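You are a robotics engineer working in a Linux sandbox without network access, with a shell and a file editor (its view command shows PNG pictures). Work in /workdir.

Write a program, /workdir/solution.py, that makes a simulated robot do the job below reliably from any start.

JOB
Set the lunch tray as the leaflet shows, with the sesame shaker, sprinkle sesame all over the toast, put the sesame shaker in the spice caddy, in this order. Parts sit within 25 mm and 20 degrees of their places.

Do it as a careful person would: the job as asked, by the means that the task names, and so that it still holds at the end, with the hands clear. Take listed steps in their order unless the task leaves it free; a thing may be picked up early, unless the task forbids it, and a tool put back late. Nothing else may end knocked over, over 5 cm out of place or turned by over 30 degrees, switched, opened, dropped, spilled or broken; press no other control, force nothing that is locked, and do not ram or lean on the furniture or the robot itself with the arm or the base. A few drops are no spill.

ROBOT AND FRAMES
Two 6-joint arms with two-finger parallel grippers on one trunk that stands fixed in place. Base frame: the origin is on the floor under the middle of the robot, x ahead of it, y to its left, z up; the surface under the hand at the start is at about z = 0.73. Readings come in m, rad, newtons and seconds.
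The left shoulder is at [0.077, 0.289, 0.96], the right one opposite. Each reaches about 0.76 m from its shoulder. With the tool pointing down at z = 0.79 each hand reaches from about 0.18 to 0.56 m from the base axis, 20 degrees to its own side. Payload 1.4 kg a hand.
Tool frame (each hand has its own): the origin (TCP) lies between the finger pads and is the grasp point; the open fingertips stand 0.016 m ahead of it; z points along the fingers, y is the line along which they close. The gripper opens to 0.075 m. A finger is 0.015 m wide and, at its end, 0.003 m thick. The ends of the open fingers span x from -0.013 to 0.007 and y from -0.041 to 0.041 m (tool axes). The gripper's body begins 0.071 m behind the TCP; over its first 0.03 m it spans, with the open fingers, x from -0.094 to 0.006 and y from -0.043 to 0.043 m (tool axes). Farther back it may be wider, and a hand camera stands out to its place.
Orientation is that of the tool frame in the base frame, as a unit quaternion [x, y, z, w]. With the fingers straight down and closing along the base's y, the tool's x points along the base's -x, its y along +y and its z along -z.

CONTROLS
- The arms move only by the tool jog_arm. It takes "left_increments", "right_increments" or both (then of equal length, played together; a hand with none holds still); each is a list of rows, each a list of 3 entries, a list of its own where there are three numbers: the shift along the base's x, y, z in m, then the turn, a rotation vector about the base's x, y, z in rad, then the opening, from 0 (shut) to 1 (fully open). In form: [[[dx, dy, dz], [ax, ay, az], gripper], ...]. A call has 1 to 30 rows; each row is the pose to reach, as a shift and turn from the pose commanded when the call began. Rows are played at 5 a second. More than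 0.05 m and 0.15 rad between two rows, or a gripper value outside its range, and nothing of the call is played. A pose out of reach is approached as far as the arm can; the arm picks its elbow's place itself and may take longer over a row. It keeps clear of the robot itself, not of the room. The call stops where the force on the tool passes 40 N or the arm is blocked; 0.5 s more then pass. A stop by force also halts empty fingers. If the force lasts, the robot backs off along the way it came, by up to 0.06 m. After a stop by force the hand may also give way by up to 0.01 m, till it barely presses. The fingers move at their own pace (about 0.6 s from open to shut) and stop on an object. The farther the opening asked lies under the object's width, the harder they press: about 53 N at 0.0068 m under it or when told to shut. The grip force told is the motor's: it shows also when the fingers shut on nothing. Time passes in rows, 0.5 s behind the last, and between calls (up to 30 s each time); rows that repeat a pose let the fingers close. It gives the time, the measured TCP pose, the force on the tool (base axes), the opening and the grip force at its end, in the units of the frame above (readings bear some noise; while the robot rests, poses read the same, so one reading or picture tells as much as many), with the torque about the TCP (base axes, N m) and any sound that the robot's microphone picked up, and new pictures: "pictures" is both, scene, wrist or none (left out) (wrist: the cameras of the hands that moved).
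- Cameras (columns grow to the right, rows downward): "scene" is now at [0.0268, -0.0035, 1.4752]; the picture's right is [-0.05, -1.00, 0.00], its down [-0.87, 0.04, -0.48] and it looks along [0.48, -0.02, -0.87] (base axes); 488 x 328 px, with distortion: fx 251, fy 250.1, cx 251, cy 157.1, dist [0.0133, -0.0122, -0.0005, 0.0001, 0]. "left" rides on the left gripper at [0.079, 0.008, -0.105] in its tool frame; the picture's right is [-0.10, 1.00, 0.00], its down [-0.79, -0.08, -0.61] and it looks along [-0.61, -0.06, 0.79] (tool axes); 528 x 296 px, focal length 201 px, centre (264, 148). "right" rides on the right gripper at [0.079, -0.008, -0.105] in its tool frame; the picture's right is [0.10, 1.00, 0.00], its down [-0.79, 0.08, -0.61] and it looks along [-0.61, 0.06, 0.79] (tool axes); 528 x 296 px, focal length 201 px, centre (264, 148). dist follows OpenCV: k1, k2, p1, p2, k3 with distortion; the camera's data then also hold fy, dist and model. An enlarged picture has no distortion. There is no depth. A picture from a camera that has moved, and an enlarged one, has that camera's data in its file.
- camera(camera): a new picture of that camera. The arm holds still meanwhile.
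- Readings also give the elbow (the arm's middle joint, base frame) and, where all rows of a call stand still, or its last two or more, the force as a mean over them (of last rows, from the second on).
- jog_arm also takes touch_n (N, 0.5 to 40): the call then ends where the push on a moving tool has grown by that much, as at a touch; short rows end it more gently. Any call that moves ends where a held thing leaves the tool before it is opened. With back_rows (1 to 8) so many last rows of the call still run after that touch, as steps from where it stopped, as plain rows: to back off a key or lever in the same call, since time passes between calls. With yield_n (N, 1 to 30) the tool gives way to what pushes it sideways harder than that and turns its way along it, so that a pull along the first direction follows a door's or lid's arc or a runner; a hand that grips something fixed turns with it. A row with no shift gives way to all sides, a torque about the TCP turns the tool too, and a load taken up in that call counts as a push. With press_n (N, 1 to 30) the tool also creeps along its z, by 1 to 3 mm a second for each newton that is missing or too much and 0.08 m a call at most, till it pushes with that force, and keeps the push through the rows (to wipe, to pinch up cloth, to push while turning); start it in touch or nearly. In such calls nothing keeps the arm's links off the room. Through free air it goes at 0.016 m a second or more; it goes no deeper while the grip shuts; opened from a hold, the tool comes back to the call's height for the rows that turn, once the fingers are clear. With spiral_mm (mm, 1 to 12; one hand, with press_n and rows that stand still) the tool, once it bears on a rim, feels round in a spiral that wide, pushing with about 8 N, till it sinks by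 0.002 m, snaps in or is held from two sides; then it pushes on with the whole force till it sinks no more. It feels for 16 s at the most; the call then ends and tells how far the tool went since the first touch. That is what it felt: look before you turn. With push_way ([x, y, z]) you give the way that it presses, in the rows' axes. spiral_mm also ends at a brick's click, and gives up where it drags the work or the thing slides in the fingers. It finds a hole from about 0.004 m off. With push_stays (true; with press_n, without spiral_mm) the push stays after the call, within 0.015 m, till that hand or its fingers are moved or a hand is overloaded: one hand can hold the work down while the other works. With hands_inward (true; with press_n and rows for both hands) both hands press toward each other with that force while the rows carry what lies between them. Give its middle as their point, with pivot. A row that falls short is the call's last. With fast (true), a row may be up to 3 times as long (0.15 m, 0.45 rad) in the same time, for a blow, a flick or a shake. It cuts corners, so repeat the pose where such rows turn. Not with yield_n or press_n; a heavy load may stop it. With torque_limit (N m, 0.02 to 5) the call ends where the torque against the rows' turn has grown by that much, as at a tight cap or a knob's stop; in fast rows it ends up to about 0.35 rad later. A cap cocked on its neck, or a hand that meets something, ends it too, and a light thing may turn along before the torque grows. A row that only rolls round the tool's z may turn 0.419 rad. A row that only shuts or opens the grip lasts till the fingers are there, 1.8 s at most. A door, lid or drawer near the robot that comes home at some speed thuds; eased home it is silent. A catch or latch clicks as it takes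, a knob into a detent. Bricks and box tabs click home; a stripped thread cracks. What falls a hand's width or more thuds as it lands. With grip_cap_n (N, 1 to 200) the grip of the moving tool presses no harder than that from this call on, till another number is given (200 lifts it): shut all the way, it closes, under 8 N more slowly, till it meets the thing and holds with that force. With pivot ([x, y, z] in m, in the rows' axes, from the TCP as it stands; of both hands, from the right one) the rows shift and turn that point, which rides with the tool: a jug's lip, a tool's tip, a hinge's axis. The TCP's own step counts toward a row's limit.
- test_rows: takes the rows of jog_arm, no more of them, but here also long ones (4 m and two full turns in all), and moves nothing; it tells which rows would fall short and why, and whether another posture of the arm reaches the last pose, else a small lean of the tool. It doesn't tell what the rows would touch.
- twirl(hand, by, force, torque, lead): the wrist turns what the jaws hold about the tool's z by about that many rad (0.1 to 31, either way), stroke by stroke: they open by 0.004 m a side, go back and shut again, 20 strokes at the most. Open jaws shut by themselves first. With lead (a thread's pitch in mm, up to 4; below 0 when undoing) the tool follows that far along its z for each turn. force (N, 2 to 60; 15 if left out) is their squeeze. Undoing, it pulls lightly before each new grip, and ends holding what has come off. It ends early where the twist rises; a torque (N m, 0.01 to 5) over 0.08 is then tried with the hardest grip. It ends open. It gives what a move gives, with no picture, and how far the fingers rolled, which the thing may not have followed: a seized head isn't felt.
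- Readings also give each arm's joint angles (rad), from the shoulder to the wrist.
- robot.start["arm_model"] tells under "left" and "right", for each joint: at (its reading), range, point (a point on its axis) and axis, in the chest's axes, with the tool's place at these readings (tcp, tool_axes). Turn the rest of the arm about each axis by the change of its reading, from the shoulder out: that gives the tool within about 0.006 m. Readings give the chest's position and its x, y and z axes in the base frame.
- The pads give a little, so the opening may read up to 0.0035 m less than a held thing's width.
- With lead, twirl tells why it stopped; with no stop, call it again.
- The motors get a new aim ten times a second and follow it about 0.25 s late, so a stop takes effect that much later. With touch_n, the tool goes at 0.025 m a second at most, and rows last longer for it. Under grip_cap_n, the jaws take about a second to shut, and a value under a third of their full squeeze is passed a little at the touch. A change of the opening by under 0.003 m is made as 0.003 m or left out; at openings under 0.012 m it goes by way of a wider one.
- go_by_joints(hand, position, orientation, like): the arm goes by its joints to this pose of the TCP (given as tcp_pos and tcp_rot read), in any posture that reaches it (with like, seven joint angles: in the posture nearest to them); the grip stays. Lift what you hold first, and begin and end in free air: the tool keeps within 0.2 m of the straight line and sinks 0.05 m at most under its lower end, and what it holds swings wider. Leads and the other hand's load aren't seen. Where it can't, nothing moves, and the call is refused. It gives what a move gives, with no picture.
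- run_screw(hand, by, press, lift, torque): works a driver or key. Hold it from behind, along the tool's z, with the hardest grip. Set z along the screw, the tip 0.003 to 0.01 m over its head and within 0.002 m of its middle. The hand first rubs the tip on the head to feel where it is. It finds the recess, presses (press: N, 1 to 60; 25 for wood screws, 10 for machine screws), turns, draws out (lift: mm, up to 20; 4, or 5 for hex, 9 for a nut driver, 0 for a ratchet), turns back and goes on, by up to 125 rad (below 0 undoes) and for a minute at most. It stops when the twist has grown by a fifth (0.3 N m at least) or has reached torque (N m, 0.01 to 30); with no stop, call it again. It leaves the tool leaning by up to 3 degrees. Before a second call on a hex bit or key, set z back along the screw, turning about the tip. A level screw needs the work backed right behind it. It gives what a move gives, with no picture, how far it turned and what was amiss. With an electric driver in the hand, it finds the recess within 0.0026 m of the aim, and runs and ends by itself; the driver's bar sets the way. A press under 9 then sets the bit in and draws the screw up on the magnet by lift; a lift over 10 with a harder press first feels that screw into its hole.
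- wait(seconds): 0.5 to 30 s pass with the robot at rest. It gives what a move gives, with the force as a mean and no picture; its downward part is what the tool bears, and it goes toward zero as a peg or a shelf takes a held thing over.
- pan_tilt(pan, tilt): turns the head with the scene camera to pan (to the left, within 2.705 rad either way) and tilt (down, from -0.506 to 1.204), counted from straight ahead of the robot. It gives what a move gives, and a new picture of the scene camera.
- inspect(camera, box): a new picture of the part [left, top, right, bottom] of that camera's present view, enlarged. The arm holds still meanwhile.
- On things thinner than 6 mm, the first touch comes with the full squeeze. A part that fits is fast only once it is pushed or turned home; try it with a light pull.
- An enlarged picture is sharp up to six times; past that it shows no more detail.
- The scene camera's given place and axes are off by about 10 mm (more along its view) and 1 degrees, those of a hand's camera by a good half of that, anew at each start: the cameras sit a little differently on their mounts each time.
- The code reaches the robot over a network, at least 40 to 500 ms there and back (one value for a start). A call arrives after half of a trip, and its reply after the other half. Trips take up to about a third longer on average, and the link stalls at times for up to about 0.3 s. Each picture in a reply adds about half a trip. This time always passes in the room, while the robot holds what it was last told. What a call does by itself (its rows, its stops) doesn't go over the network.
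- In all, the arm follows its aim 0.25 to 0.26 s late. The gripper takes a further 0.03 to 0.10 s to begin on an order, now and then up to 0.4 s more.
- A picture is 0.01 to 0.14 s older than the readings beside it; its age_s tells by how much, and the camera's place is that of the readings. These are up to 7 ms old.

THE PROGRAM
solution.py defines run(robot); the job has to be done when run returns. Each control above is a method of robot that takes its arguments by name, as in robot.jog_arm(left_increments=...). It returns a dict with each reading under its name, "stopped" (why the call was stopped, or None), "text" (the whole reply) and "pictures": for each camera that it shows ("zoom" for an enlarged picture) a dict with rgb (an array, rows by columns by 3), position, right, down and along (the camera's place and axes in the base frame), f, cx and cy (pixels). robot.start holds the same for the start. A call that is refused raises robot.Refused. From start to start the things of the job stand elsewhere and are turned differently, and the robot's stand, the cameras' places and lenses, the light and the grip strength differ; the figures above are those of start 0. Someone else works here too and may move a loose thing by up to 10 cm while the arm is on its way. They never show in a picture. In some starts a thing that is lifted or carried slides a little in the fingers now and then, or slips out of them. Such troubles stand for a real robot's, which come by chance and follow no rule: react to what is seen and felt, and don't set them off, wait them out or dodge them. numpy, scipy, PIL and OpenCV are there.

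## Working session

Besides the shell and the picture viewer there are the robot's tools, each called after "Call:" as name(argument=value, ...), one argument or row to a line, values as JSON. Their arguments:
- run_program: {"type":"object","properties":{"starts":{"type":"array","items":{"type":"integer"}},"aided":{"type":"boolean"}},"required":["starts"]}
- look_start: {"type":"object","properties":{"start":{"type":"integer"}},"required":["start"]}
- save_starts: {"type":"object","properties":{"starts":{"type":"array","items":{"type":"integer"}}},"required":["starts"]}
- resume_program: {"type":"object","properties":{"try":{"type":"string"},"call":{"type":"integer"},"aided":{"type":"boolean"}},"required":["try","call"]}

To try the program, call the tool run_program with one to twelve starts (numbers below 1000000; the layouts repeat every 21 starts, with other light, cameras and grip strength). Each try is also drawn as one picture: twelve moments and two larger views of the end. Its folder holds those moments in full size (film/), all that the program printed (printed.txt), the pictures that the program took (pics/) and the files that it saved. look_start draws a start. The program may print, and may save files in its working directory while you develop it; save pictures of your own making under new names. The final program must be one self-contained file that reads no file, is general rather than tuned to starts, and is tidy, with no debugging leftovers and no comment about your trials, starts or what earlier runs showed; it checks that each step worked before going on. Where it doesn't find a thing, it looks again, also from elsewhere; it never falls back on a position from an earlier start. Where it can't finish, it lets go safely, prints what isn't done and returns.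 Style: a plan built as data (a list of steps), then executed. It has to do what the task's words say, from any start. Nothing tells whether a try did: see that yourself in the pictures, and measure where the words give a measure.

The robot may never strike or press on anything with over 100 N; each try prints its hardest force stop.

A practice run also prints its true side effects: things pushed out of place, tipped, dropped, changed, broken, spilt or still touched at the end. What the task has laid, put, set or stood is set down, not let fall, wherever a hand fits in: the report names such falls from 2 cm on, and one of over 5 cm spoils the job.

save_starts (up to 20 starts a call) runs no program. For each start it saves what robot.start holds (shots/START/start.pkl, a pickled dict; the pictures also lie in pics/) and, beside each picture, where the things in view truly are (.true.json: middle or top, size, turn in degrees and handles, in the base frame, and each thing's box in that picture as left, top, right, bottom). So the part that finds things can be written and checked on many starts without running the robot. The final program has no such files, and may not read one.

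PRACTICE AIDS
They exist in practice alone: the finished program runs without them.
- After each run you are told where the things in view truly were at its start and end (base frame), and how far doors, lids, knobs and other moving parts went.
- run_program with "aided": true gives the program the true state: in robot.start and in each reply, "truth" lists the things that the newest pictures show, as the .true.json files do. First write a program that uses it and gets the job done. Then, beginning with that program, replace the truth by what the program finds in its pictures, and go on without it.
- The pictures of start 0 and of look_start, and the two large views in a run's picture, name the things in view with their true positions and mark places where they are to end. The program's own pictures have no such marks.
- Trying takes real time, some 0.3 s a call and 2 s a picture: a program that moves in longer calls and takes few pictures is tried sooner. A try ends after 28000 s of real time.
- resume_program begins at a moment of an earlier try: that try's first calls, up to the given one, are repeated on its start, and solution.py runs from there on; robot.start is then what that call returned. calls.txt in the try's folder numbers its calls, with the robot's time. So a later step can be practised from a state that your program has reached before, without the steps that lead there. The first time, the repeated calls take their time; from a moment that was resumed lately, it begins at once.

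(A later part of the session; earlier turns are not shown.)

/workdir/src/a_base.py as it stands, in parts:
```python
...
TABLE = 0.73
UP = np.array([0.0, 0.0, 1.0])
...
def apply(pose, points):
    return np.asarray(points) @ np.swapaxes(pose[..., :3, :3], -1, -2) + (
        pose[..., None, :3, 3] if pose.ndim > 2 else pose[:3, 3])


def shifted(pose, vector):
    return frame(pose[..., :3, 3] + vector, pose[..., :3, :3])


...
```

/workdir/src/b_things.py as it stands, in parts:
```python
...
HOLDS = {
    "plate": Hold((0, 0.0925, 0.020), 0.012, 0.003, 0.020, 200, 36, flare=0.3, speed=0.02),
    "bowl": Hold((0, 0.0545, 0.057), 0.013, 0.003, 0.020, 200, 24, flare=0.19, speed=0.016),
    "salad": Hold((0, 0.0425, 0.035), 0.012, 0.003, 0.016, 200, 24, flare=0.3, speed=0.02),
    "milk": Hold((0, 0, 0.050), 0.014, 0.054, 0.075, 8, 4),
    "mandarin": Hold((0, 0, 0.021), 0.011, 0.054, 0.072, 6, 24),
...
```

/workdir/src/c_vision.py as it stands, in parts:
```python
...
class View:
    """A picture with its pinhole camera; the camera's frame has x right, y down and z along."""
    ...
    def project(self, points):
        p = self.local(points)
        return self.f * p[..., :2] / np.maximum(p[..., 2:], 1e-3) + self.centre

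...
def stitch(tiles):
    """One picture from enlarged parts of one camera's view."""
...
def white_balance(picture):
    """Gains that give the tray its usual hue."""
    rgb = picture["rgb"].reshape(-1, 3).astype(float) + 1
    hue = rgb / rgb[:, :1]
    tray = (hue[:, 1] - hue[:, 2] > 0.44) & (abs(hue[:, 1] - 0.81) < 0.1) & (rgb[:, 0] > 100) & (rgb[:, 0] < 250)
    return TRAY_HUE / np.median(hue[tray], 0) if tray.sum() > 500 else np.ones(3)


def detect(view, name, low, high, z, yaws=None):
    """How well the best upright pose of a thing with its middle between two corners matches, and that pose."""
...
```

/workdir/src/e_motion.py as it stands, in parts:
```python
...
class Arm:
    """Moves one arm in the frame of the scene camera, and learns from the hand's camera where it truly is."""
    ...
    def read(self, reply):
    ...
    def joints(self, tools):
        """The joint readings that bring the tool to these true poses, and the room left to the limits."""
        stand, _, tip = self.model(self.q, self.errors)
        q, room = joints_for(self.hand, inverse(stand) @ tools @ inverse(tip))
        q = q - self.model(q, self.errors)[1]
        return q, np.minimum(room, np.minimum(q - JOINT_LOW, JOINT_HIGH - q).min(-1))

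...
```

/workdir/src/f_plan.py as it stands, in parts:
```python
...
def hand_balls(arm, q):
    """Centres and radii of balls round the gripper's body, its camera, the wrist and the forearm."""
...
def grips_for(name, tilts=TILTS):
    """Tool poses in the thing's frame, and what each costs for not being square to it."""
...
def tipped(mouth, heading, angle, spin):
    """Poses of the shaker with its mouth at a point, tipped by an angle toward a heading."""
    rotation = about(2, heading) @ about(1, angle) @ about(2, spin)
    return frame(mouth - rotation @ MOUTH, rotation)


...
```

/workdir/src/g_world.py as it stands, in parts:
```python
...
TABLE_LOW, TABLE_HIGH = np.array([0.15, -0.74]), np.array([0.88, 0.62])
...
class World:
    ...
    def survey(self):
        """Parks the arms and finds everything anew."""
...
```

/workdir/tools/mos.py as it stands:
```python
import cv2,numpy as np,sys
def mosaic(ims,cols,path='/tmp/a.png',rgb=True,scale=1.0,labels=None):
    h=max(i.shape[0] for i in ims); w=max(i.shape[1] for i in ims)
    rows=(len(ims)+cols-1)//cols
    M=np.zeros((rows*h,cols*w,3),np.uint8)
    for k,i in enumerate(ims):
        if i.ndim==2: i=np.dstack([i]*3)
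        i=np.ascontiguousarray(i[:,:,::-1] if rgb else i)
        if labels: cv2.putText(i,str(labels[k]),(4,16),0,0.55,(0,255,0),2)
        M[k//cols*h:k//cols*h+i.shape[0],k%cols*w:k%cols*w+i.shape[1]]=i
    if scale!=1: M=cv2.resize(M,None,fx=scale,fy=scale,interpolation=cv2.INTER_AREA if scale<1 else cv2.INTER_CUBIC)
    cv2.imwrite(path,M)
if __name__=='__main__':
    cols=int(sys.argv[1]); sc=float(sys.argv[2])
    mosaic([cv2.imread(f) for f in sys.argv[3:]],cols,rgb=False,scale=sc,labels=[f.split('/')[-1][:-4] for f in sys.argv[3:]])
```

View /tmp/a.png

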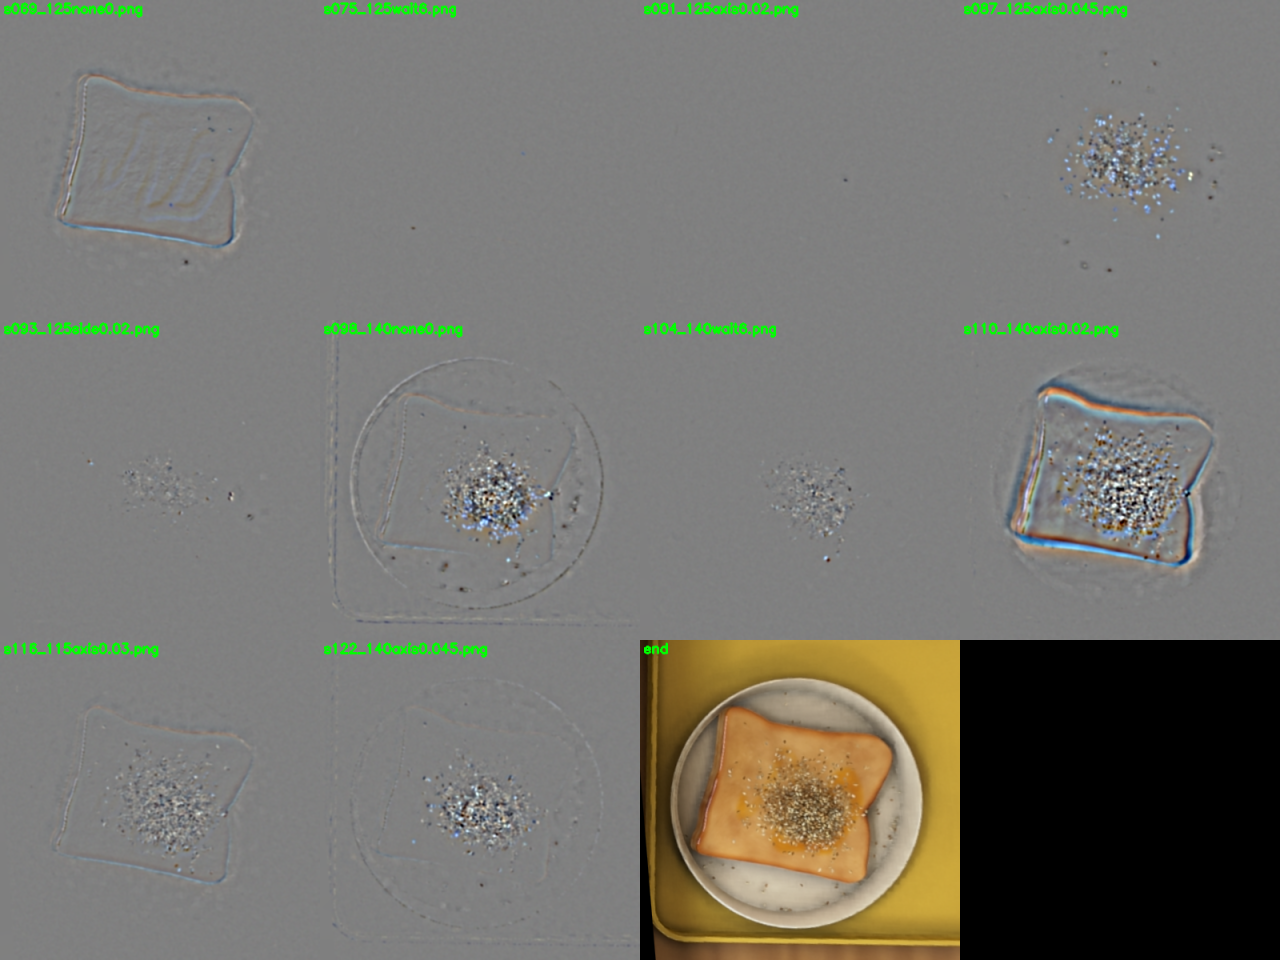

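```bash
cd /workdir; cat > /tmp/y.py <<'E'
exec(open('/workdir/tools/dv.py').read())
import json
def layout(i):
    T={}
    for f in glob.glob(f'shots/{i}/pics/*.true.json'):
        j=json.load(open(f)); j=j if isinstance(j,list) else j.get('things',j)
        for t in j: T[t['name']]=t
    if i<10: T.update(pickle.load(open(f'runs/007_start{i}/survey.pkl','rb'))['T'])
    return T
for i in range(20):
    T=layout(i)
    print(i,' '.join('%s(%.2f,%.2f,%d)'%(n.split()[-1][:5],*t.get('centre',t.get('top'))[:2],t['yaw']) for n,t in T.items() if n in('lunch tray','toast plate','honey toast','small milk pack','school spoon','sesame shaker','caddy','grape jelly cup')))
T=layout(0)
for n in T: print(n,{k:v for k,v in T[n].items() if k not in('name','box')})
E
python3 /tmp/y.py; ls runs/00[1-5]_start0 | head -60
```

```text
runs/003_start0:
calls.txt
film
film.png
pics
printed.txt
r1.pkl
solution.py

runs/004_start0:
calls.txt
film
film.png
pics
printed.txt
solution.py
survey.pkl

runs/005_start0:
cal.pkl
calls.txt
film
film.png
pics
printed.txt
solution.pyTraceback (most recent call last):
  File "/tmp/y.py", line 12, in <module>
    print(i,' '.join('%s(%.2f,%.2f,%d)'%(n.split()[-1][:5],*t.get('centre',t.get('top'))[:2],t['yaw']) for n,t in T.items() if n in('lunch tray','toast plate','honey toast','small milk pack','school spoon','sesame shaker','caddy','grape jelly cup')))
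            ~~~~~~~~^^^^^^^^^^^^^^^^^^^^^^^^^^^^^^^^^^^^^^^^^^^^^^^^^^^^^^^^^^^^^^^^^^^^^^^^^^^^^^^^^^^^^^^^^^^^^^^^^^^^^^^^^^^^^^^^^^^^^^^^^^^^^^^^^^^^^^^^^^^^^^^^^^^^^^^^^^^^^^^^^^^^^^^^^^^^^^^^^^^^^^^^^^^^^^^^^^^^^^^^^^^^^^^^^^^^^^^^^^^^^^^^^^^^^
  File "/tmp/y.py", line 12, in <genexpr>
    print(i,' '.join('%s(%.2f,%.2f,%d)'%(n.split()[-1][:5],*t.get('centre',t.get('top'))[:2],t['yaw']) for n,t in T.items() if n in('lunch tray','toast plate','honey toast','small milk pack','school spoon','sesame shaker','caddy','grape jelly cup')))
                                                                                             ~^^^^^^^
KeyError: 'yaw'
```

```bash
cd /workdir; sed -i "s/t\['yaw'\]) for n,t/t.get('yaw',999)) for n,t/" /tmp/y.py; python3 /tmp/y.py; ls runs/00[1-4]_start0/pics | head -70
```

```text
0 tray(0.42,-0.00,-80) plate(0.37,0.34,-78) pack(0.25,-0.45,-90) cup(0.45,-0.57,-43) spoon(0.53,-0.38,-102) shake(0.61,0.27,20) toast(0.37,0.34,999) caddy(0.59,0.39,-86)
1 tray(0.36,0.02,91) plate(0.29,0.33,-84) pack(0.28,-0.54,-42) cup(0.62,-0.39,27) spoon(0.46,-0.37,-95) shake(0.52,0.24,-145) toast(0.30,0.33,999) caddy(0.48,0.38,-67)
2 tray(0.38,-0.10,-92) plate(0.32,0.27,-90) pack(0.41,-0.50,-64) cup(0.59,-0.42,43) spoon(0.50,-0.44,-100) shake(0.53,0.17,4) toast(0.32,0.27,999) caddy(0.54,0.28,-99)
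3 tray(0.42,0.07,-5) plate(0.35,0.40,-77) pack(0.62,-0.28,-35) cup(0.49,-0.49,-176) spoon(0.54,-0.36,-89) shake(0.53,0.28,-30) toast(0.35,0.40,999) caddy(0.59,0.42,-84)
4 tray(0.39,-0.06,-88) plate(0.35,0.28,-99) pack(0.45,-0.45,172) cup(0.61,-0.51,-65) spoon(0.53,-0.47,-100) shake(0.60,0.22,116) toast(0.36,0.28,999) caddy(0.60,0.33,-66)
5 tray(0.29,0.04,-89) plate(0.26,0.41,-82) pack(0.34,-0.37,-95) cup(0.61,-0.29,-149) spoon(0.47,-0.32,-97) shake(0.52,0.27,-99) toast(0.26,0.41,999) caddy(0.45,0.42,-123)
6 tray(0.47,0.04,-90) plate(0.40,0.38,-99) pack(0.53,-0.20,-145) cup(0.51,-0.41,-27) spoon(0.68,-0.27,-100) shake(0.58,0.29,-123) toast(0.40,0.38,999) caddy(0.67,0.43,-93)
7 tray(0.38,0.00,-88) plate(0.29,0.34,-88) pack(0.61,-0.43,90) cup(0.24,-0.48,150) spoon(0.45,-0.39,-122) shake(0.52,0.28,83) toast(0.29,0.34,999) caddy(0.47,0.40,-106)
8 tray(0.38,-0.03,-90) plate(0.37,0.32,-90) pack(0.32,-0.44,17) cup(0.66,-0.49,67) spoon(0.55,-0.35,-95) shake(0.52,0.22,-3) toast(0.37,0.32,999) caddy(0.57,0.36,-82)
9 tray(0.35,-0.10,-91) plate(0.30,0.21,-88) pack(0.46,-0.63,-149) cup(0.36,-0.60,-10) spoon(0.52,-0.41,-70) shake(0.54,0.01,71) toast(0.30,0.21,999) caddy(0.49,0.19,-71)
10 tray(0.42,0.06,-90) plate(0.42,0.45,-114) pack(0.44,-0.34,179) cup(0.34,-0.36,-172) spoon(0.62,-0.34,-110) shake(0.62,0.21,111) toast(0.42,0.45,999) caddy(0.64,0.34,111)
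11 tray(0.41,0.05,178) plate(0.34,0.34,-91) pack(0.74,-0.32,174) cup(0.36,-0.49,-91) spoon(0.59,-0.31,-97) shake(0.50,0.29,179) toast(0.34,0.34,999) caddy(0.60,0.41,151)
12 tray(0.48,-0.00,-90) plate(0.35,0.34,-91) pack(0.64,-0.45,156) cup(0.66,-0.32,87) spoon(0.56,-0.42,-94) shake(0.49,0.24,-156) toast(0.35,0.34,999) caddy(0.53,0.38,-9)
13 tray(0.41,-0.01,-83) plate(0.29,0.31,-90) pack(0.31,-0.50,139) cup(0.68,-0.30,125) spoon(0.44,-0.43,-83) shake(0.57,0.24,-110) toast(0.29,0.31,999) caddy(0.53,0.34,-94)
14 tray(0.43,-0.02,-3) plate(0.36,0.26,-90) pack(0.45,-0.40,-104) cup(0.68,-0.32,-81) spoon(0.52,-0.46,-91) shake(0.62,0.26,6) toast(0.36,0.26,999)
15 tray(0.42,-0.06,-87) plate(0.37,0.26,-99) pack(0.68,-0.38,124) cup(0.47,-0.54,110) spoon(0.58,-0.47,-78) shake(0.52,0.21,37) toast(0.37,0.26,999) caddy(0.58,0.35,-104)
16 tray(0.47,-0.06,-91) plate(0.36,0.30,-93) pack(0.46,-0.48,-117) cup(0.29,-0.57,-128) spoon(0.58,-0.46,-76) shake(0.66,0.18,127) toast(0.36,0.30,999) caddy(0.61,0.34,-94)
17 tray(0.44,-0.00,-93) plate(0.42,0.30,-90) pack(0.41,-0.56,18) cup(0.50,-0.51,-5) spoon(0.67,-0.39,-91) shake(0.63,0.17,-13) toast(0.42,0.29,999) caddy(0.62,0.33,105)
18 tray(0.44,0.08,-91) plate(0.30,0.44,-91) pack(0.66,-0.19,-84) cup(0.21,-0.31,51) spoon(0.54,-0.33,-93) shake(0.48,0.34,-176) toast(0.30,0.44,999) caddy(0.47,0.45,169)
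19 tray(0.34,-0.02,-93) plate(0.30,0.34,-81) pack(0.37,-0.51,-171) cup(0.42,-0.33,154) spoon(0.51,-0.41,-86) shake(0.45,0.30,177) toast(0.30,0.34,999) caddy(0.59,0.37,-98)
lunch tray {'centre': [0.417, -0.001, 0.738], 'size': [0.36, 0.28, 0.016], 'yaw': -80.0, 'tilt': 0, 'foot_top_z': [0.73, 0.746]}
toast plate {'centre': [0.366, 0.338, 0.74], 'size': [0.188, 0.188, 0.02], 'yaw': -78.0, 'tilt': 0, 'foot_top_z': [0.73, 0.75]}
goulash bowl {'centre': [0.3, -0.295, 0.758], 'size': [0.112, 0.112, 0.057], 'yaw': -89.0, 'tilt': 0, 'foot_top_z': [0.73, 0.787]}
sprout salad dish {'centre': [0.428, -0.292, 0.747], 'size': [0.088, 0.088, 0.035], 'yaw': -99.0, 'tilt': 0, 'foot_top_z': [0.73, 0.765]}
small milk pack {'centre': [0.253, -0.449, 0.766], 'size': [0.054, 0.054, 0.072], 'yaw': -90.0, 'tilt': 0, 'foot_top_z': [0.73, 0.802]}
mandarin {'centre': [0.439, -0.428, 0.75], 'size': [0.054, 0.054, 0.04], 'yaw': 102.0, 'tilt': 0, 'foot_top_z': [0.73, 0.77]}
grape jelly cup {'centre': [0.451, -0.569, 0.747], 'size': [0.052, 0.052, 0.034], 'yaw': -43.0, 'tilt': 0, 'foot_top_z': [0.73, 0.763]}
school spoon {'centre': [0.532, -0.384, 0.746], 'size': [0.151, 0.032, 0.008], 'yaw': -102.0, 'tilt': 0, 'foot_top_z': [0.742, 0.75]}
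drinking straw {'centre': [0.583, -0.26, 0.797], 'size': [0.006, 0.006, 0.125], 'yaw': -108.0, 'tilt': 0, 'foot_top_z': [0.735, 0.86]}
sesame shaker {'centre': [0.607, 0.265, 0.773], 'size': [0.042, 0.042, 0.086], 'yaw': 20.0, 'tilt': 0, 'foot_top_z': [0.73, 0.816]}
honey toast {'centre': [0.367, 0.338, 0.743], 'corners': [[0.318, 0.273, 0.747], [0.438, 0.305, 0.75], [0.415, 0.4, 0.739], [0.296, 0.378, 0.747]], 'top_z': 0.752}
caddy {'top': [0.589, 0.389, 0.735], 'size': [0.09, 0.07], 'yaw': -86.0}
spoon rest {'centre': [0.533, -0.377, 0.736], 'size': [0.075, 0.032, 0.012], 'yaw': -102.0, 'tilt': 0, 'foot_top_z': [0.73, 0.742]}
runs/003_start0/pics:
000_left.json
000_left.png
000_right.json
000_right.png
000_scene.json
000_scene.png
001_left.json
001_left.png
001_right.json
001_right.png
001_scene.json
001_scene.png
002_zoom.json
002_zoom.png
003_zoom.json
003_zoom.png
004_zoom.json
004_zoom.png
005_zoom.json
005_zoom.png
006_zoom.json
006_zoom.png
007_zoom.json
007_zoom.png
008_zoom.json
008_zoom.png

runs/004_start0/pics:
000_left.json
000_left.png
000_right.json
000_right.png
000_scene.json
000_scene.png
002_scene.json
002_scene.png
003_zoom.json
003_zoom.png
004_zoom.json
004_zoom.png
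005_zoom.json
005_zoom.png
006_zoom.json
006_zoom.png
007_zoom.json
007_zoom.png
008_zoom.json
008_zoom.png
009_zoom.json
009_zoom.png
010_zoom.json
010_zoom.png
011_zoom.json
011_zoom.png
012_zoom.json
012_zoom.png
014_zoom.json
014_zoom.png
015_zoom.json
015_zoom.png
016_zoom.json
016_zoom.png
017_zoom.json
017_zoom.png
```

```bash
cd /workdir; cat > /tmp/lf.py <<'E'
exec(open('/workdir/tools/dv.py').read())
d=pickle.load(open('runs/007_start1/survey.pkl','rb')); print(d.keys())
pic=stitch(d['tiles']); v=View(pic,white_balance(pic))
s,p=detect(v,'leaflet',TABLE_LOW,TABLE_HIGH,TABLE,np.arange(-2.2,-0.9,0.025)); print(s,p)
c=apply(p,[[-0.21,0.12,0.265],[0.21,0.12,0.265],[0.21,0,0],[-0.21,0,0]]); u=v.project(c); print(u,pic['rgb'].shape)
H=cv2.getPerspectiveTransform(u.astype(np.float32),np.float32([[50,50],[1150,50],[1150,810],[50,810]]))
cv2.imwrite('/tmp/a.png',cv2.warpPerspective(pic['rgb'],H,(1200,860),flags=cv2.INTER_CUBIC)[...,::-1])
E
python3 /tmp/lf.py
```

```text
dict_keys(['start', 'tiles', 'wrist', 'fing', 'full', 'T', 'leaf'])Traceback (most recent call last):
  File "/tmp/lf.py", line 3, in <module>
    pic=stitch(d['tiles']); v=View(pic,white_balance(pic))
  File "/workdir/src/c_vision.py", line 89, in stitch
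    f = tiles[0]["f"]
        ~~~~~~~~^^^^^
KeyError: 'f'
```

```bash
cd /workdir; cat > /tmp/lf.py <<'E'
exec(open('/workdir/tools/dv.py').read())
d=pickle.load(open('runs/007_start1/survey.pkl','rb'))
def show(x,n=0):
    if isinstance(x,dict): return {k:show(v) for k,v in x.items() if k in('pictures','zoom','rgb','left','right','scene')}
    if isinstance(x,(list,tuple)): return [show(v) for v in x[:3]]
    return getattr(x,'shape',type(x))
print(show(d['leaf'])); print(show(d['tiles']))
E
python3 /tmp/lf.py
```

```text
{'pictures': {'zoom': {'right': (3,), 'rgb': (327, 488, 3)}}}
[{'pictures': {'zoom': {'right': (3,), 'rgb': (327, 488, 3)}}}, {'pictures': {'zoom': {'right': (3,), 'rgb': (327, 488, 3)}}}, {'pictures': {'zoom': {'right': (3,), 'rgb': (327, 488, 3)}}}]
```

```bash
cd /workdir; cat > /tmp/lf.py <<'E'
exec(open('/workdir/tools/dv.py').read())
ims=[pickle.load(open(f'runs/007_start{i}/survey.pkl','rb'))['leaf']['pictures']['zoom']['rgb'] for i in (1,3)]
cv2.imwrite('/tmp/a.png',np.vstack([cv2.resize(im,None,fx=2,fy=2,interpolation=cv2.INTER_CUBIC) for im in ims])[...,::-1])
E
python3 /tmp/lf.py
```

```text
(no output)
```

View /tmp/a.png

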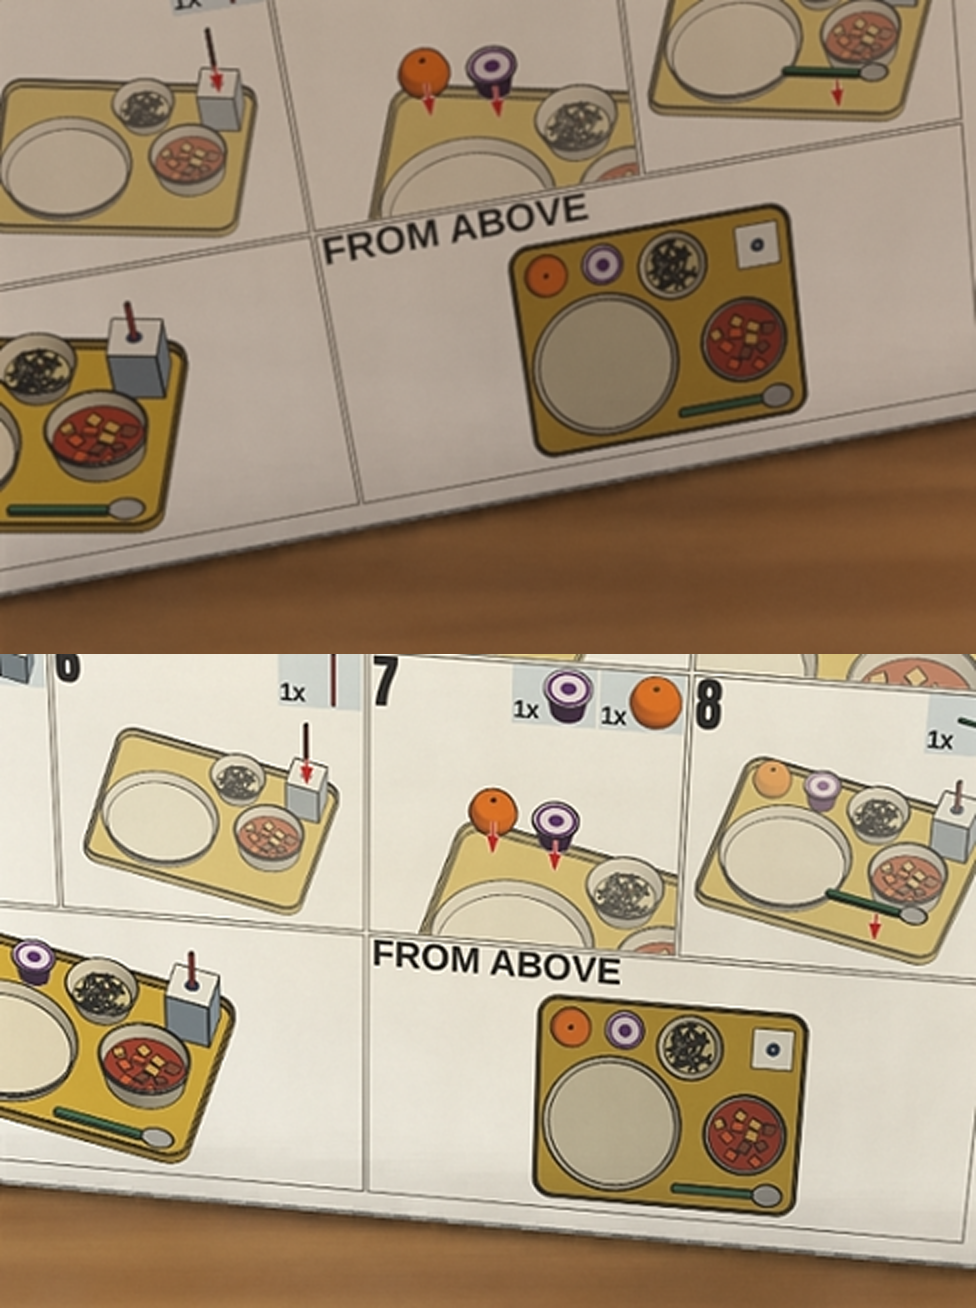

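```bash
cd /workdir; cat runs/014_start1/log.txt 2>/dev/null | tail -42 | cut -c1-220 || true; ls -d runs/014*; python3 tools/mos.py 2 1.2 runs/014_start*/v0{49,51,53,60}.jpg
```

```text
[9] scan missing set() tra0.93 lea1.00 pla0.88 toa0.59 bow0.78 mil0.85 jel0.82 man0.95 sal0.96 spo1.00 str0.86 cad0.83 sha0.60
[9] scan missing set() tra0.91 lea1.00 pla0.92 toa0.61 bow0.77 mil0.89 jel0.83 man0.95 sal0.96 spo1.00 str0.85 cad0.84 sha0.58
[10] choose plate (np.float64(0.54), 'left', 'tilt 17')
[13] mount [-0.6 -1.9  1.1 -3.8  0.   7. ]
[14] look l d [13 -4  0 42 11 -8] tra 1.00/49 pla 1.00/36 bow 0.36/11 jel 0.88/34 sal 0.90/39 spo 1.00/20 cad 0.89/46 | 
[16] look l d [ 2  2 -1 10 -3 -1] tra 1.00/48 bow 0.95/21 jel 0.44/32 man 0.75/4 sal 0.92/12 spo 0.75/4 str 0.45/20 | 
[18] look l d [ 0 -1  1 -4 -4  0] tra 0.88/52 pla 1.00/40 cad 1.00/5 sha 1.00/16 | 
[18] choose plate (np.float64(0.49), 'left', 'tilt 17')
[20] look l d [ 2 -1  0 -2 -5  0] tra 0.98/50 pla 1.00/61 cad 1.00/25 sha 0.83/6 | plate pos [306.9 320.9 730. ] tilt 0.0 TRUE [0.295, 0.332, 0.74] z0 0.73 tilt 0 yaw -84.0
[23]   reach err [-3.4  1.4 -0.5  2.1  9.1  1.9] F [-1.2  1.   0.2]
[24] look l d [ 0  0  0 -1  3  1] tra 0.91/22 pla 0.97/40 cad 0.96/25 | plate pos [307.9 320.7 729.9] tilt 0.1 TRUE [0.295, 0.332, 0.74] z0 0.73 tilt 0 yaw -84.0
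[25]   reach err [ 1.1 -0.7  0.9 -1.5 -0.3 -1.4] F [ 0.4 -0.5 -0.6]
[26]   reach err [ 0.9 -0.7  0.1  1.5  3.  -0.3] F [-1.1 -0.2  1.7]
[27]   fingers 0.0 width 0.0035 grip 50.9 F [-1.7  0.   4.3]
[28]   reach err [-0.9  1.   0.5  5.   2.9 -0.2] F [ 0.7 -0.4 -4.4]
[29] look l d [ 0 -1  0 -2  1  1] tra 0.80/35 cad 0.88/24 pla 1.00/40 | plate pos [308.  319.1 739.3] tilt 0.4 TRUE [0.296, 0.33, 0.75] z0 0.739 tilt 1 yaw -83.0
[32] look l d [ 0  1 -1  1  1  0] tra 1.00/26 sal 0.41/22 cad 0.73/33 sha 1.00/16 pla 0.98/41 | plate pos [334.   73.7 754. ] tilt 1.1 TRUE [0.322, 0.085, 0.764] z0 0.751 tilt 1 yaw -82.0
[33]   reach err [ 0.3  0.5 -0.8  1.7 -3.4 -1.9] F [ 1.2 -1.3 -1.9]
[34] look l d [ 0  0  0 -1 -1  1] tra 0.96/24 sal 0.35/20 cad 0.70/33 sha 1.00/16 pla 1.00/40 | plate pos [335.1  76.2 754.2] tilt 0.2 TRUE [0.323, 0.087, 0.764] z0 0.753 tilt 1 yaw -82.0
[37]   reach err [-0.5  1.3  1.6  2.8  6.9 -0.1] F [-1.1  0.6 -3.5]
[39]   fingers 0.014499999999999999 width 0.0146 grip 0.2 F [0.2 0.  0.5]
[41] look l d [0 1 0 2 3 0] tra 0.97/29 pla 1.00/37 sal 0.45/22 cad 0.75/40 sha 1.00/16 | plate pos [333.9  76.7 734.6] tilt 0.1 TRUE [0.322, 0.088, 0.744] z0 0.734 tilt 0 yaw -82.0
[49] scan missing set() tra0.90 lea1.00 pla0.93 toa0.75 bow0.77 mil0.89 jel0.84 man0.95 sal0.97 spo1.00 str0.86 cad0.88 sha0.59
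[49] choose shaker (np.float64(0.97), 'left', 'tilt 58')
[51] look l d [ 1  0  1  0 -2 -1] sha 0.71/14 | shaker pos [527.6 235.  730. ] tilt 0.0 TRUE [0.517, 0.245, 0.773] z0 0.73 tilt 0 yaw -145.0
[52]   reach err [ 0.1 -0.1 -0.1  0.4 -4.6  4.5] F [-2.6  0.4  1.3]
[53] look l d [ 0  0  1  0 -2 -1] sha 0.80/20 | shaker pos [528.1 237.3 729.9] tilt 0.0 TRUE [0.517, 0.245, 0.773] z0 0.73 tilt 0 yaw -145.0
[54]   reach err [ 0.3  1.8 -0.5 -1.1 -2.7  4.3] F [-1.5  0.   2. ]
[55]   reach err [ 0.2  0.   1.2 -3.6 -0.9  0. ] F [-1.1  0.5  0.8]
[56]   fingers 0.0 width 0.0412 grip 21.8 F [0.1 0.  2. ]
[59]   reach err [-0.9 -1.6 -1.   3.3  3.5 -1.8] F [ 0.1 -0.5  0.9]
[60] look l d [  0  -4  -1 -13   6  -4] tra 0.81/42 cad 0.63/38 sha 0.40/20 | shaker pos [528.7 234.5 744.4] tilt 1.0 TRUE [0.518, 0.246, 0.789] z0 0.746 tilt 0 yaw -145.0
[60] pour 145 inf 3.926990816987241 0.2617993877991494
[60] pour 140 4.135777127754657 0.7853981633974483 5.759586531581287
[60] [187.4 176.6 165.4 154.1 142.6 131.1 119.7 108.4  97.3  87.2  82.8  77.9  72.6  66.7  60.5  53.9  46.9  41.   37.8  34.3  33.3  38.8  44.2  50.6  57.3  63.6  69.5  75.   80. ] [0.6 0.7 0.8 0.7 0.7 0.7 0.7 0.7 0.6 0.
[95]   ! jog_arm None the left forearm leant on something, up to 6 N
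[96]   ! jog_arm None the left forearm leant on something, up to 5 N
[107]   ! jog_arm None the left forearm leant on something, up to 10 N
[108]   ! jog_arm None the left forearm leant on something, up to 13 N
[118]   ! jog_arm None the left forearm leant on something, up to 4 N
[119]   ! jog_arm None the left forearm leant on something, up to 6 N
runs/014_start1
```

View /tmp/a.png

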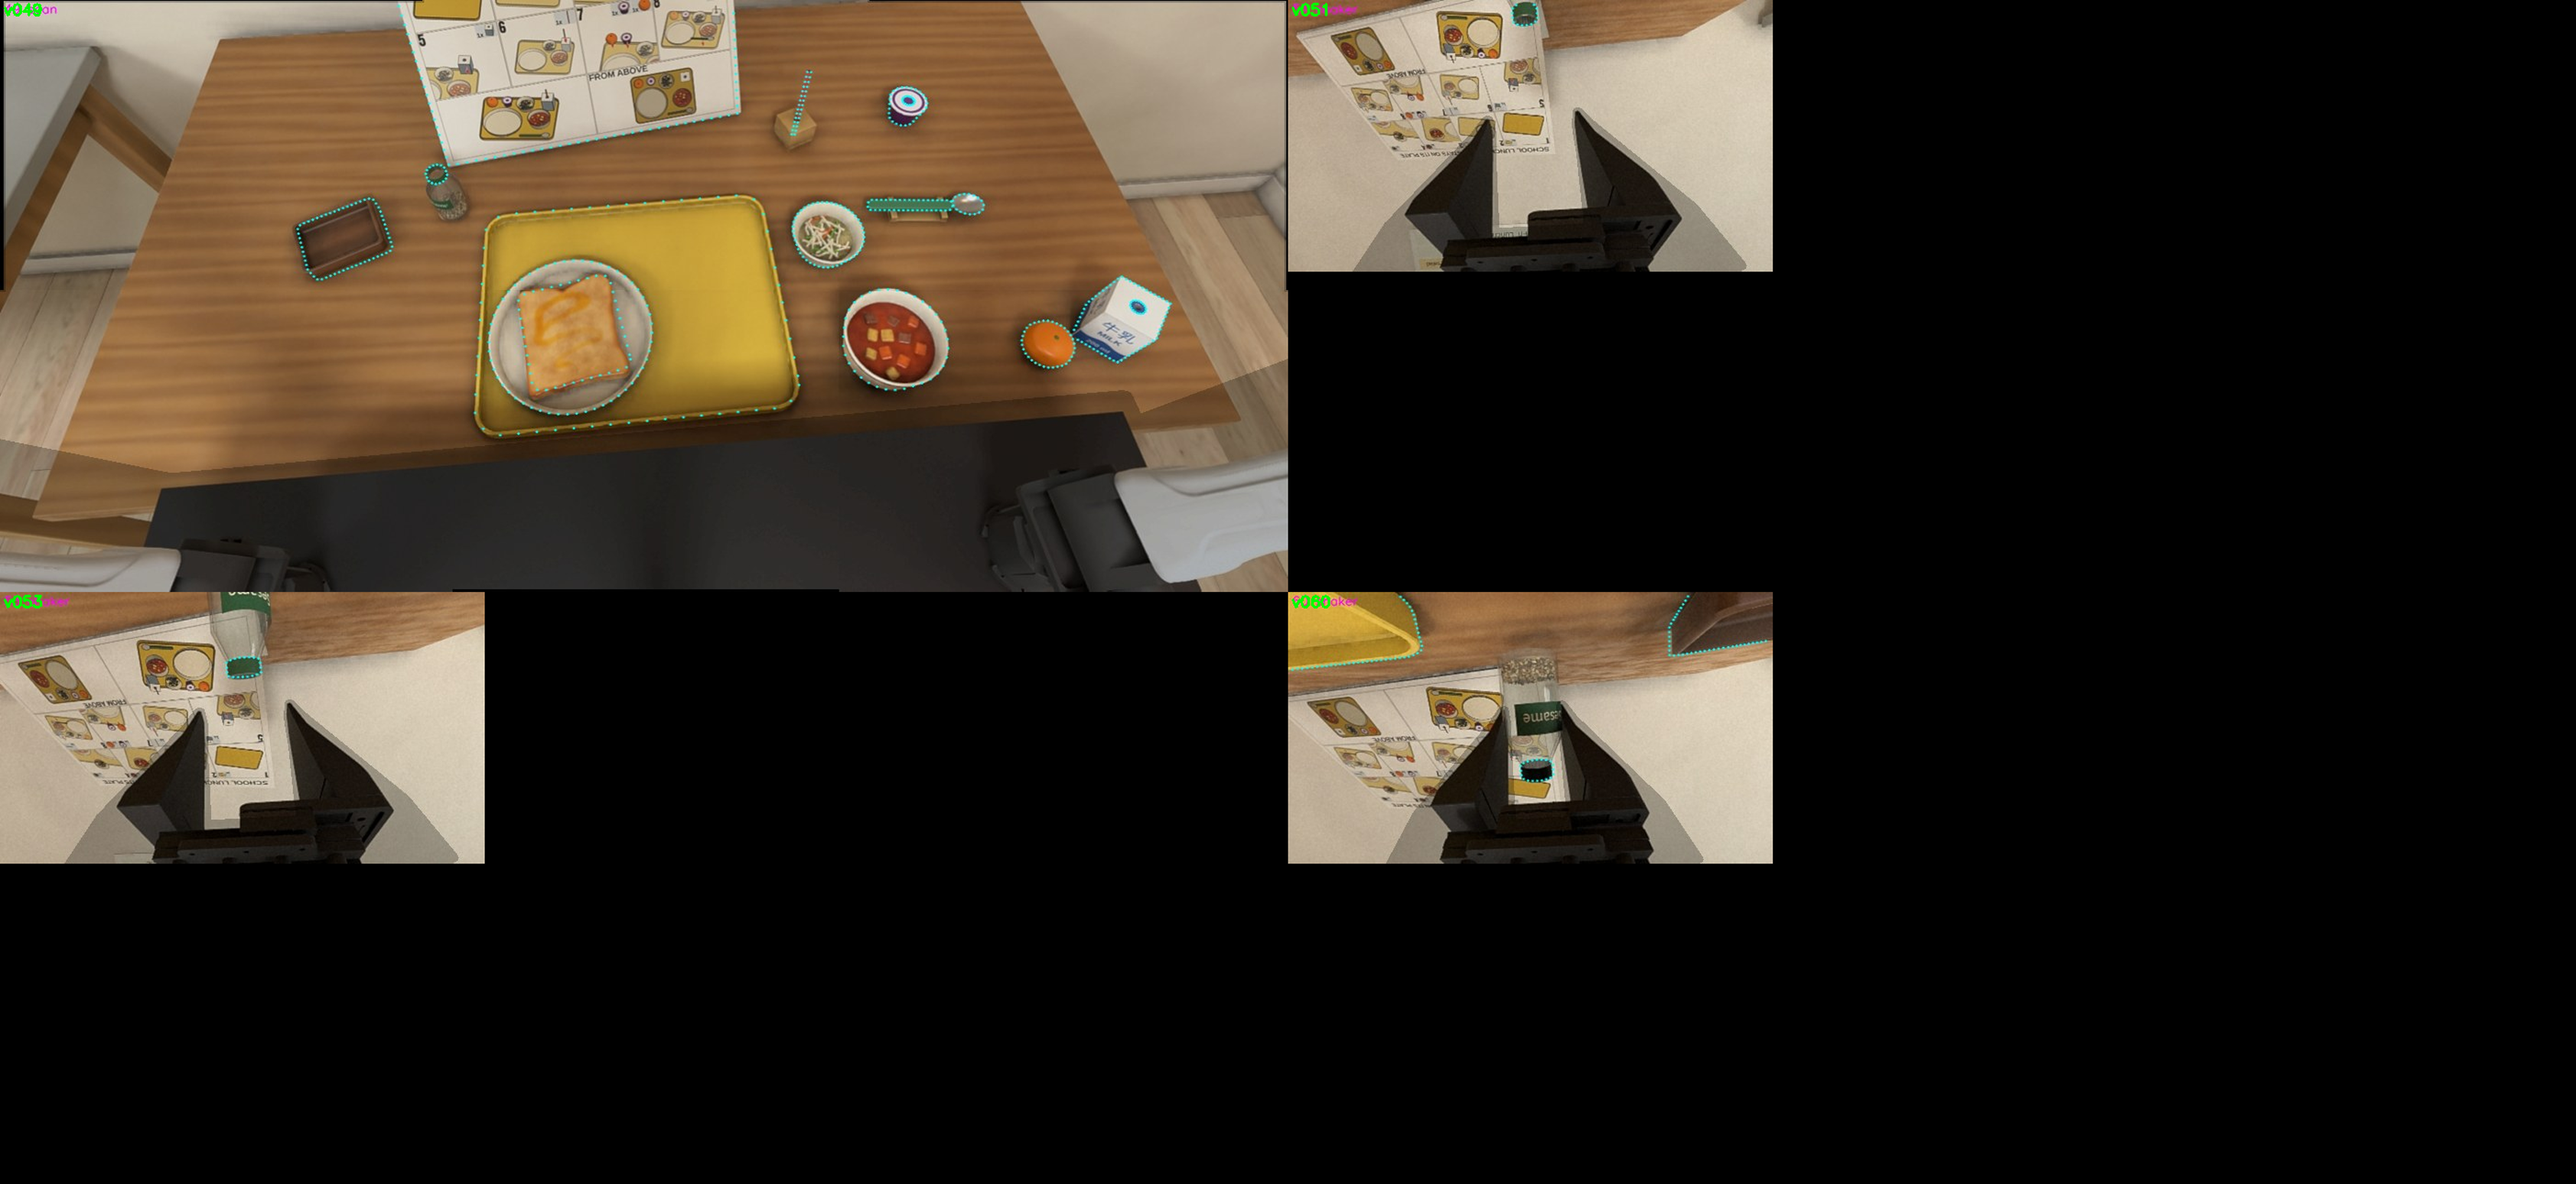

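```bash
cd /workdir; cat > /tmp/p3.py <<'E'
exec(open('/workdir/tools/dv.py').read())
class R: pass
r=R(); r.start=pickle.load(open('shots/1/start.pkl','rb')); arm=Arm(r,'left')
HOLDS['shaker']=HOLDS['shaker']._replace(point=(0,0,0.05))
G,_=grips_for('shaker',np.radians([-58,58]))
for g in G:
  for sp in np.arange(24)*np.pi/12:
    S=shifted(tipped(np.array([0.334,0.077,0.756]),0.785,np.radians([125,140]),sp),np.outer([0.0636,0.08],UP))
    q,room=arm.joints(S@g)
    if room.min()>0.03:
        c,rad=hand_balls(arm,q); low=c[...,2]-rad
        if abs(low[1].min()-0.75)<0.02:
            print(np.round(sp,2),room,q[1]); print(low[:,12:]); print(c[1,12:]); print((S@g)[1])
E
python3 /tmp/p3.py; grep -n "^9[3-7]\b" runs/014_start1/calls.txt | cut -c1-300; ls runs/014_start1/film
```

```text
5.76 [0.257 0.074] [0.249 1.094 1.671 1.365 0.109 0.262]
[[0.879 0.9   0.921 0.799 0.801 0.874 0.939]
 [0.878 0.901 0.925 0.789 0.782 0.823 0.887]]
[[0.348 0.169 0.896]
 [0.34  0.17  0.919]
 [0.322 0.178 0.952]
 [0.375 0.178 0.831]
 [0.389 0.217 0.834]
 [0.448 0.201 0.875]
 [0.406 0.212 0.937]]
[[-0.324 -0.883 -0.339  0.318]
 [ 0.051  0.342 -0.938  0.063]
 [ 0.945 -0.321 -0.066  0.865]
 [ 0.     0.     0.     1.   ]]
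2.62 [0.257 0.074] [0.249 1.094 1.671 1.365 0.109 0.262]
[[0.879 0.9   0.921 0.799 0.801 0.874 0.939]
 [0.878 0.901 0.925 0.789 0.782 0.823 0.887]]
[[0.348 0.169 0.896]
 [0.34  0.17  0.919]
 [0.322 0.178 0.952]
 [0.375 0.178 0.831]
 [0.389 0.217 0.834]
 [0.448 0.201 0.875]
 [0.406 0.212 0.937]]
[[-0.324 -0.883 -0.339  0.318]
 [ 0.051  0.342 -0.938  0.063]
 [ 0.945 -0.321 -0.066  0.865]
 [ 0.     0.     0.     1.   ]]
93:93 238.1 s inspect
94:94 242.6 s jog_arm
95:95 248.8 s jog_arm
96:96 255.0 s jog_arm
97:97 259.4 s jog_arm
00_0s.png
01_14s.png
02_43s.png
03_61s.png
04_78s.png
05_106s.png
06_131s.png
07_173s.png
08_215s.png
09_259s.png
10_325s.png
11_364s.png
```

```bash
cd /workdir; python3 - <<'E'
import cv2,numpy as np
ims=[cv2.imread('runs/014_start1/film/'+f) for f in ('04_78s.png','08_215s.png','09_259s.png','10_325s.png')]
print([i.shape for i in ims])
cv2.imwrite('/tmp/a.png',np.vstack([np.hstack(ims[:2]),np.hstack(ims[2:])]))
E
```

```text
[(400, 640, 3), (400, 640, 3), (400, 640, 3), (400, 640, 3)]
```

View /tmp/a.png

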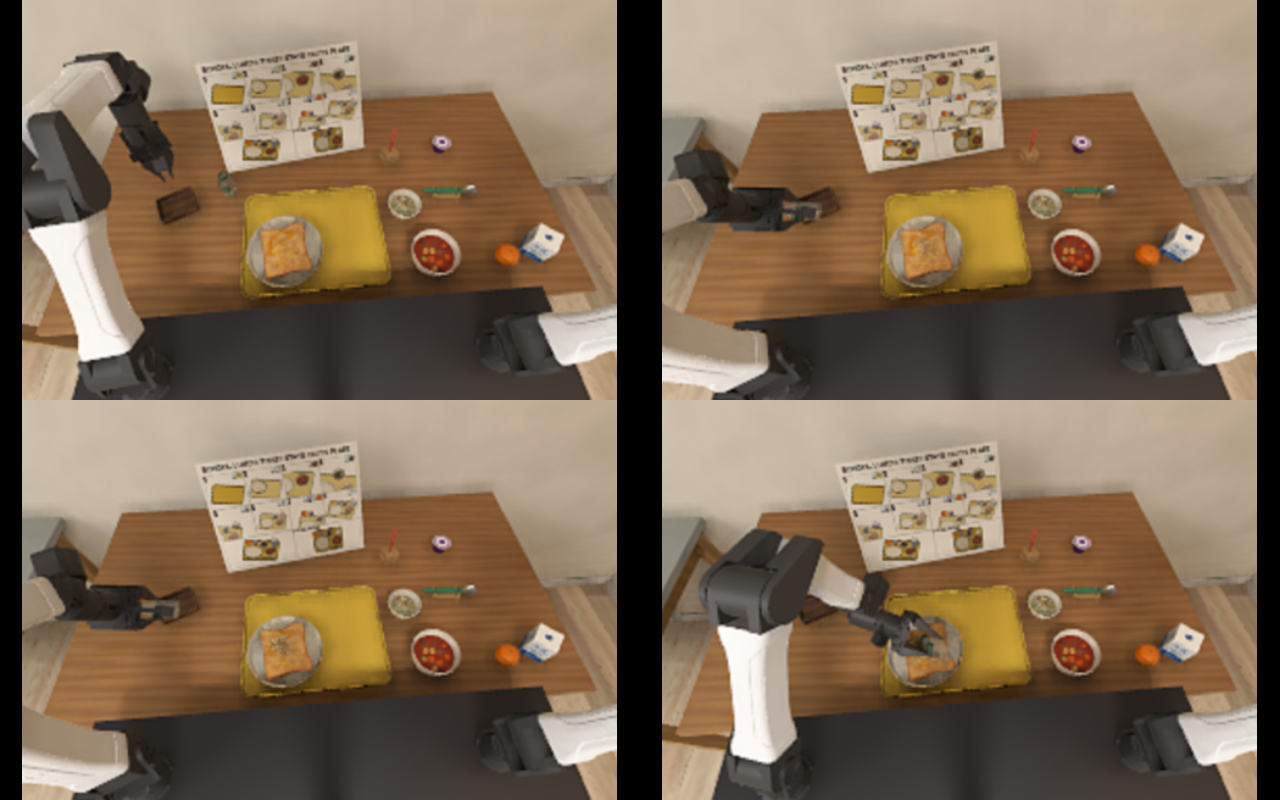

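```bash
cd /workdir; grep -n "spoon" runs/01[0-3]_start*/log.txt | cut -c1-200 | head; python3 - <<'E'
import pickle
d=pickle.load(open('runs/006_start0/geo.pkl','rb'))
print(type(d), list(d.keys())[:40] if isinstance(d,dict) else len(d))
E
```

```text
runs/011_start0/log.txt:109:[211] choose spoon (np.float64(2.64), 'right', 'tilt 11')
runs/011_start0/log.txt:110:[213] look r d [0 0 0 2 1 0] tra 0.97/36 bow 1.00/45 spo 0.98/52 | spoon pos [ 521.2 -421.2  742. ] tilt 0.0 TRUE [0.549, -0.415, 0.746] z0 0.742 tilt 0 yaw -118.0
runs/011_start0/log.txt:112:[215] look r d [-1  1  0  2  2  3] tra 0.95/56 bow 0.62/42 spo 0.99/82 | spoon pos [ 521.7 -421.5  742. ] tilt 0.0 TRUE [0.549, -0.415, 0.746] z0 0.742 tilt 0 yaw -118.0
runs/011_start0/log.txt:117:[224] look r d [ 0  0  0 -1  0 -1] tra 0.96/54 bow 0.59/39 spo 0.96/27 | spoon pos [ 525.  -421.5  778.5] tilt 0.8 TRUE [0.55, -0.416, 0.781] z0 0.776 tilt 0 yaw -119.0
<class 'dict'> ['g1', 'gz1', 'g0.5', 'gz0.5', 'g0.1', 'gz0.1', 'g0', 'gz0', 'right[0.38, -0.08, 0.83]', 'goulash bowl', 'sprout salad dish', 'mandarin', 'grape jelly cup', 'school spoon', 'drinking straw', 'left[0.4, 0.12, 0.83]', 'toast plate', 'sesame shaker', 'caddy', 'shakertop', 'leaf']
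```

```bash
cd /workdir; python3 - <<'E'
import pickle,cv2,numpy as np
d=pickle.load(open('runs/006_start0/geo.pkl','rb'))
def im(x):
    x=x.get('pictures',x); x=x.get('zoom',x); return x['rgb'][...,::-1]
a=[im(d[k]) for k in ('school spoon','drinking straw','sesame shaker','shakertop')]+[cv2.imread('runs/011_start0/v%03d.jpg'%k) for k in (215,224)]
a=[cv2.resize(x,(660,370)) for x in a]
cv2.imwrite('/tmp/a.png',np.vstack([np.hstack(a[k:k+2]) for k in (0,2,4)]))
E
```

```text
Traceback (most recent call last):
  File "<stdin>", line 5, in <module>
  File "<stdin>", line 4, in im
AttributeError: 'tuple' object has no attribute 'get'
```

```bash
cd /workdir; python3 - <<'E'
import pickle,cv2,numpy as np
d=pickle.load(open('runs/006_start0/geo.pkl','rb'))
def im(x):
    if isinstance(x,tuple): x=[y for y in x if isinstance(y,dict) and ('pictures' in y or 'rgb' in y)][-1]
    x=x.get('pictures',x); x=x.get('zoom',x); return x['rgb'][...,::-1]
a=[im(d[k]) for k in ('school spoon','drinking straw','sesame shaker','shakertop')]+[cv2.imread('runs/011_start0/v%03d.jpg'%k) for k in (215,224)]
a=[cv2.resize(x,(660,370)) for x in a]
cv2.imwrite('/tmp/a.png',np.vstack([np.hstack(a[k:k+2]) for k in (0,2,4)]))
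E
```

```text
(no output)
```

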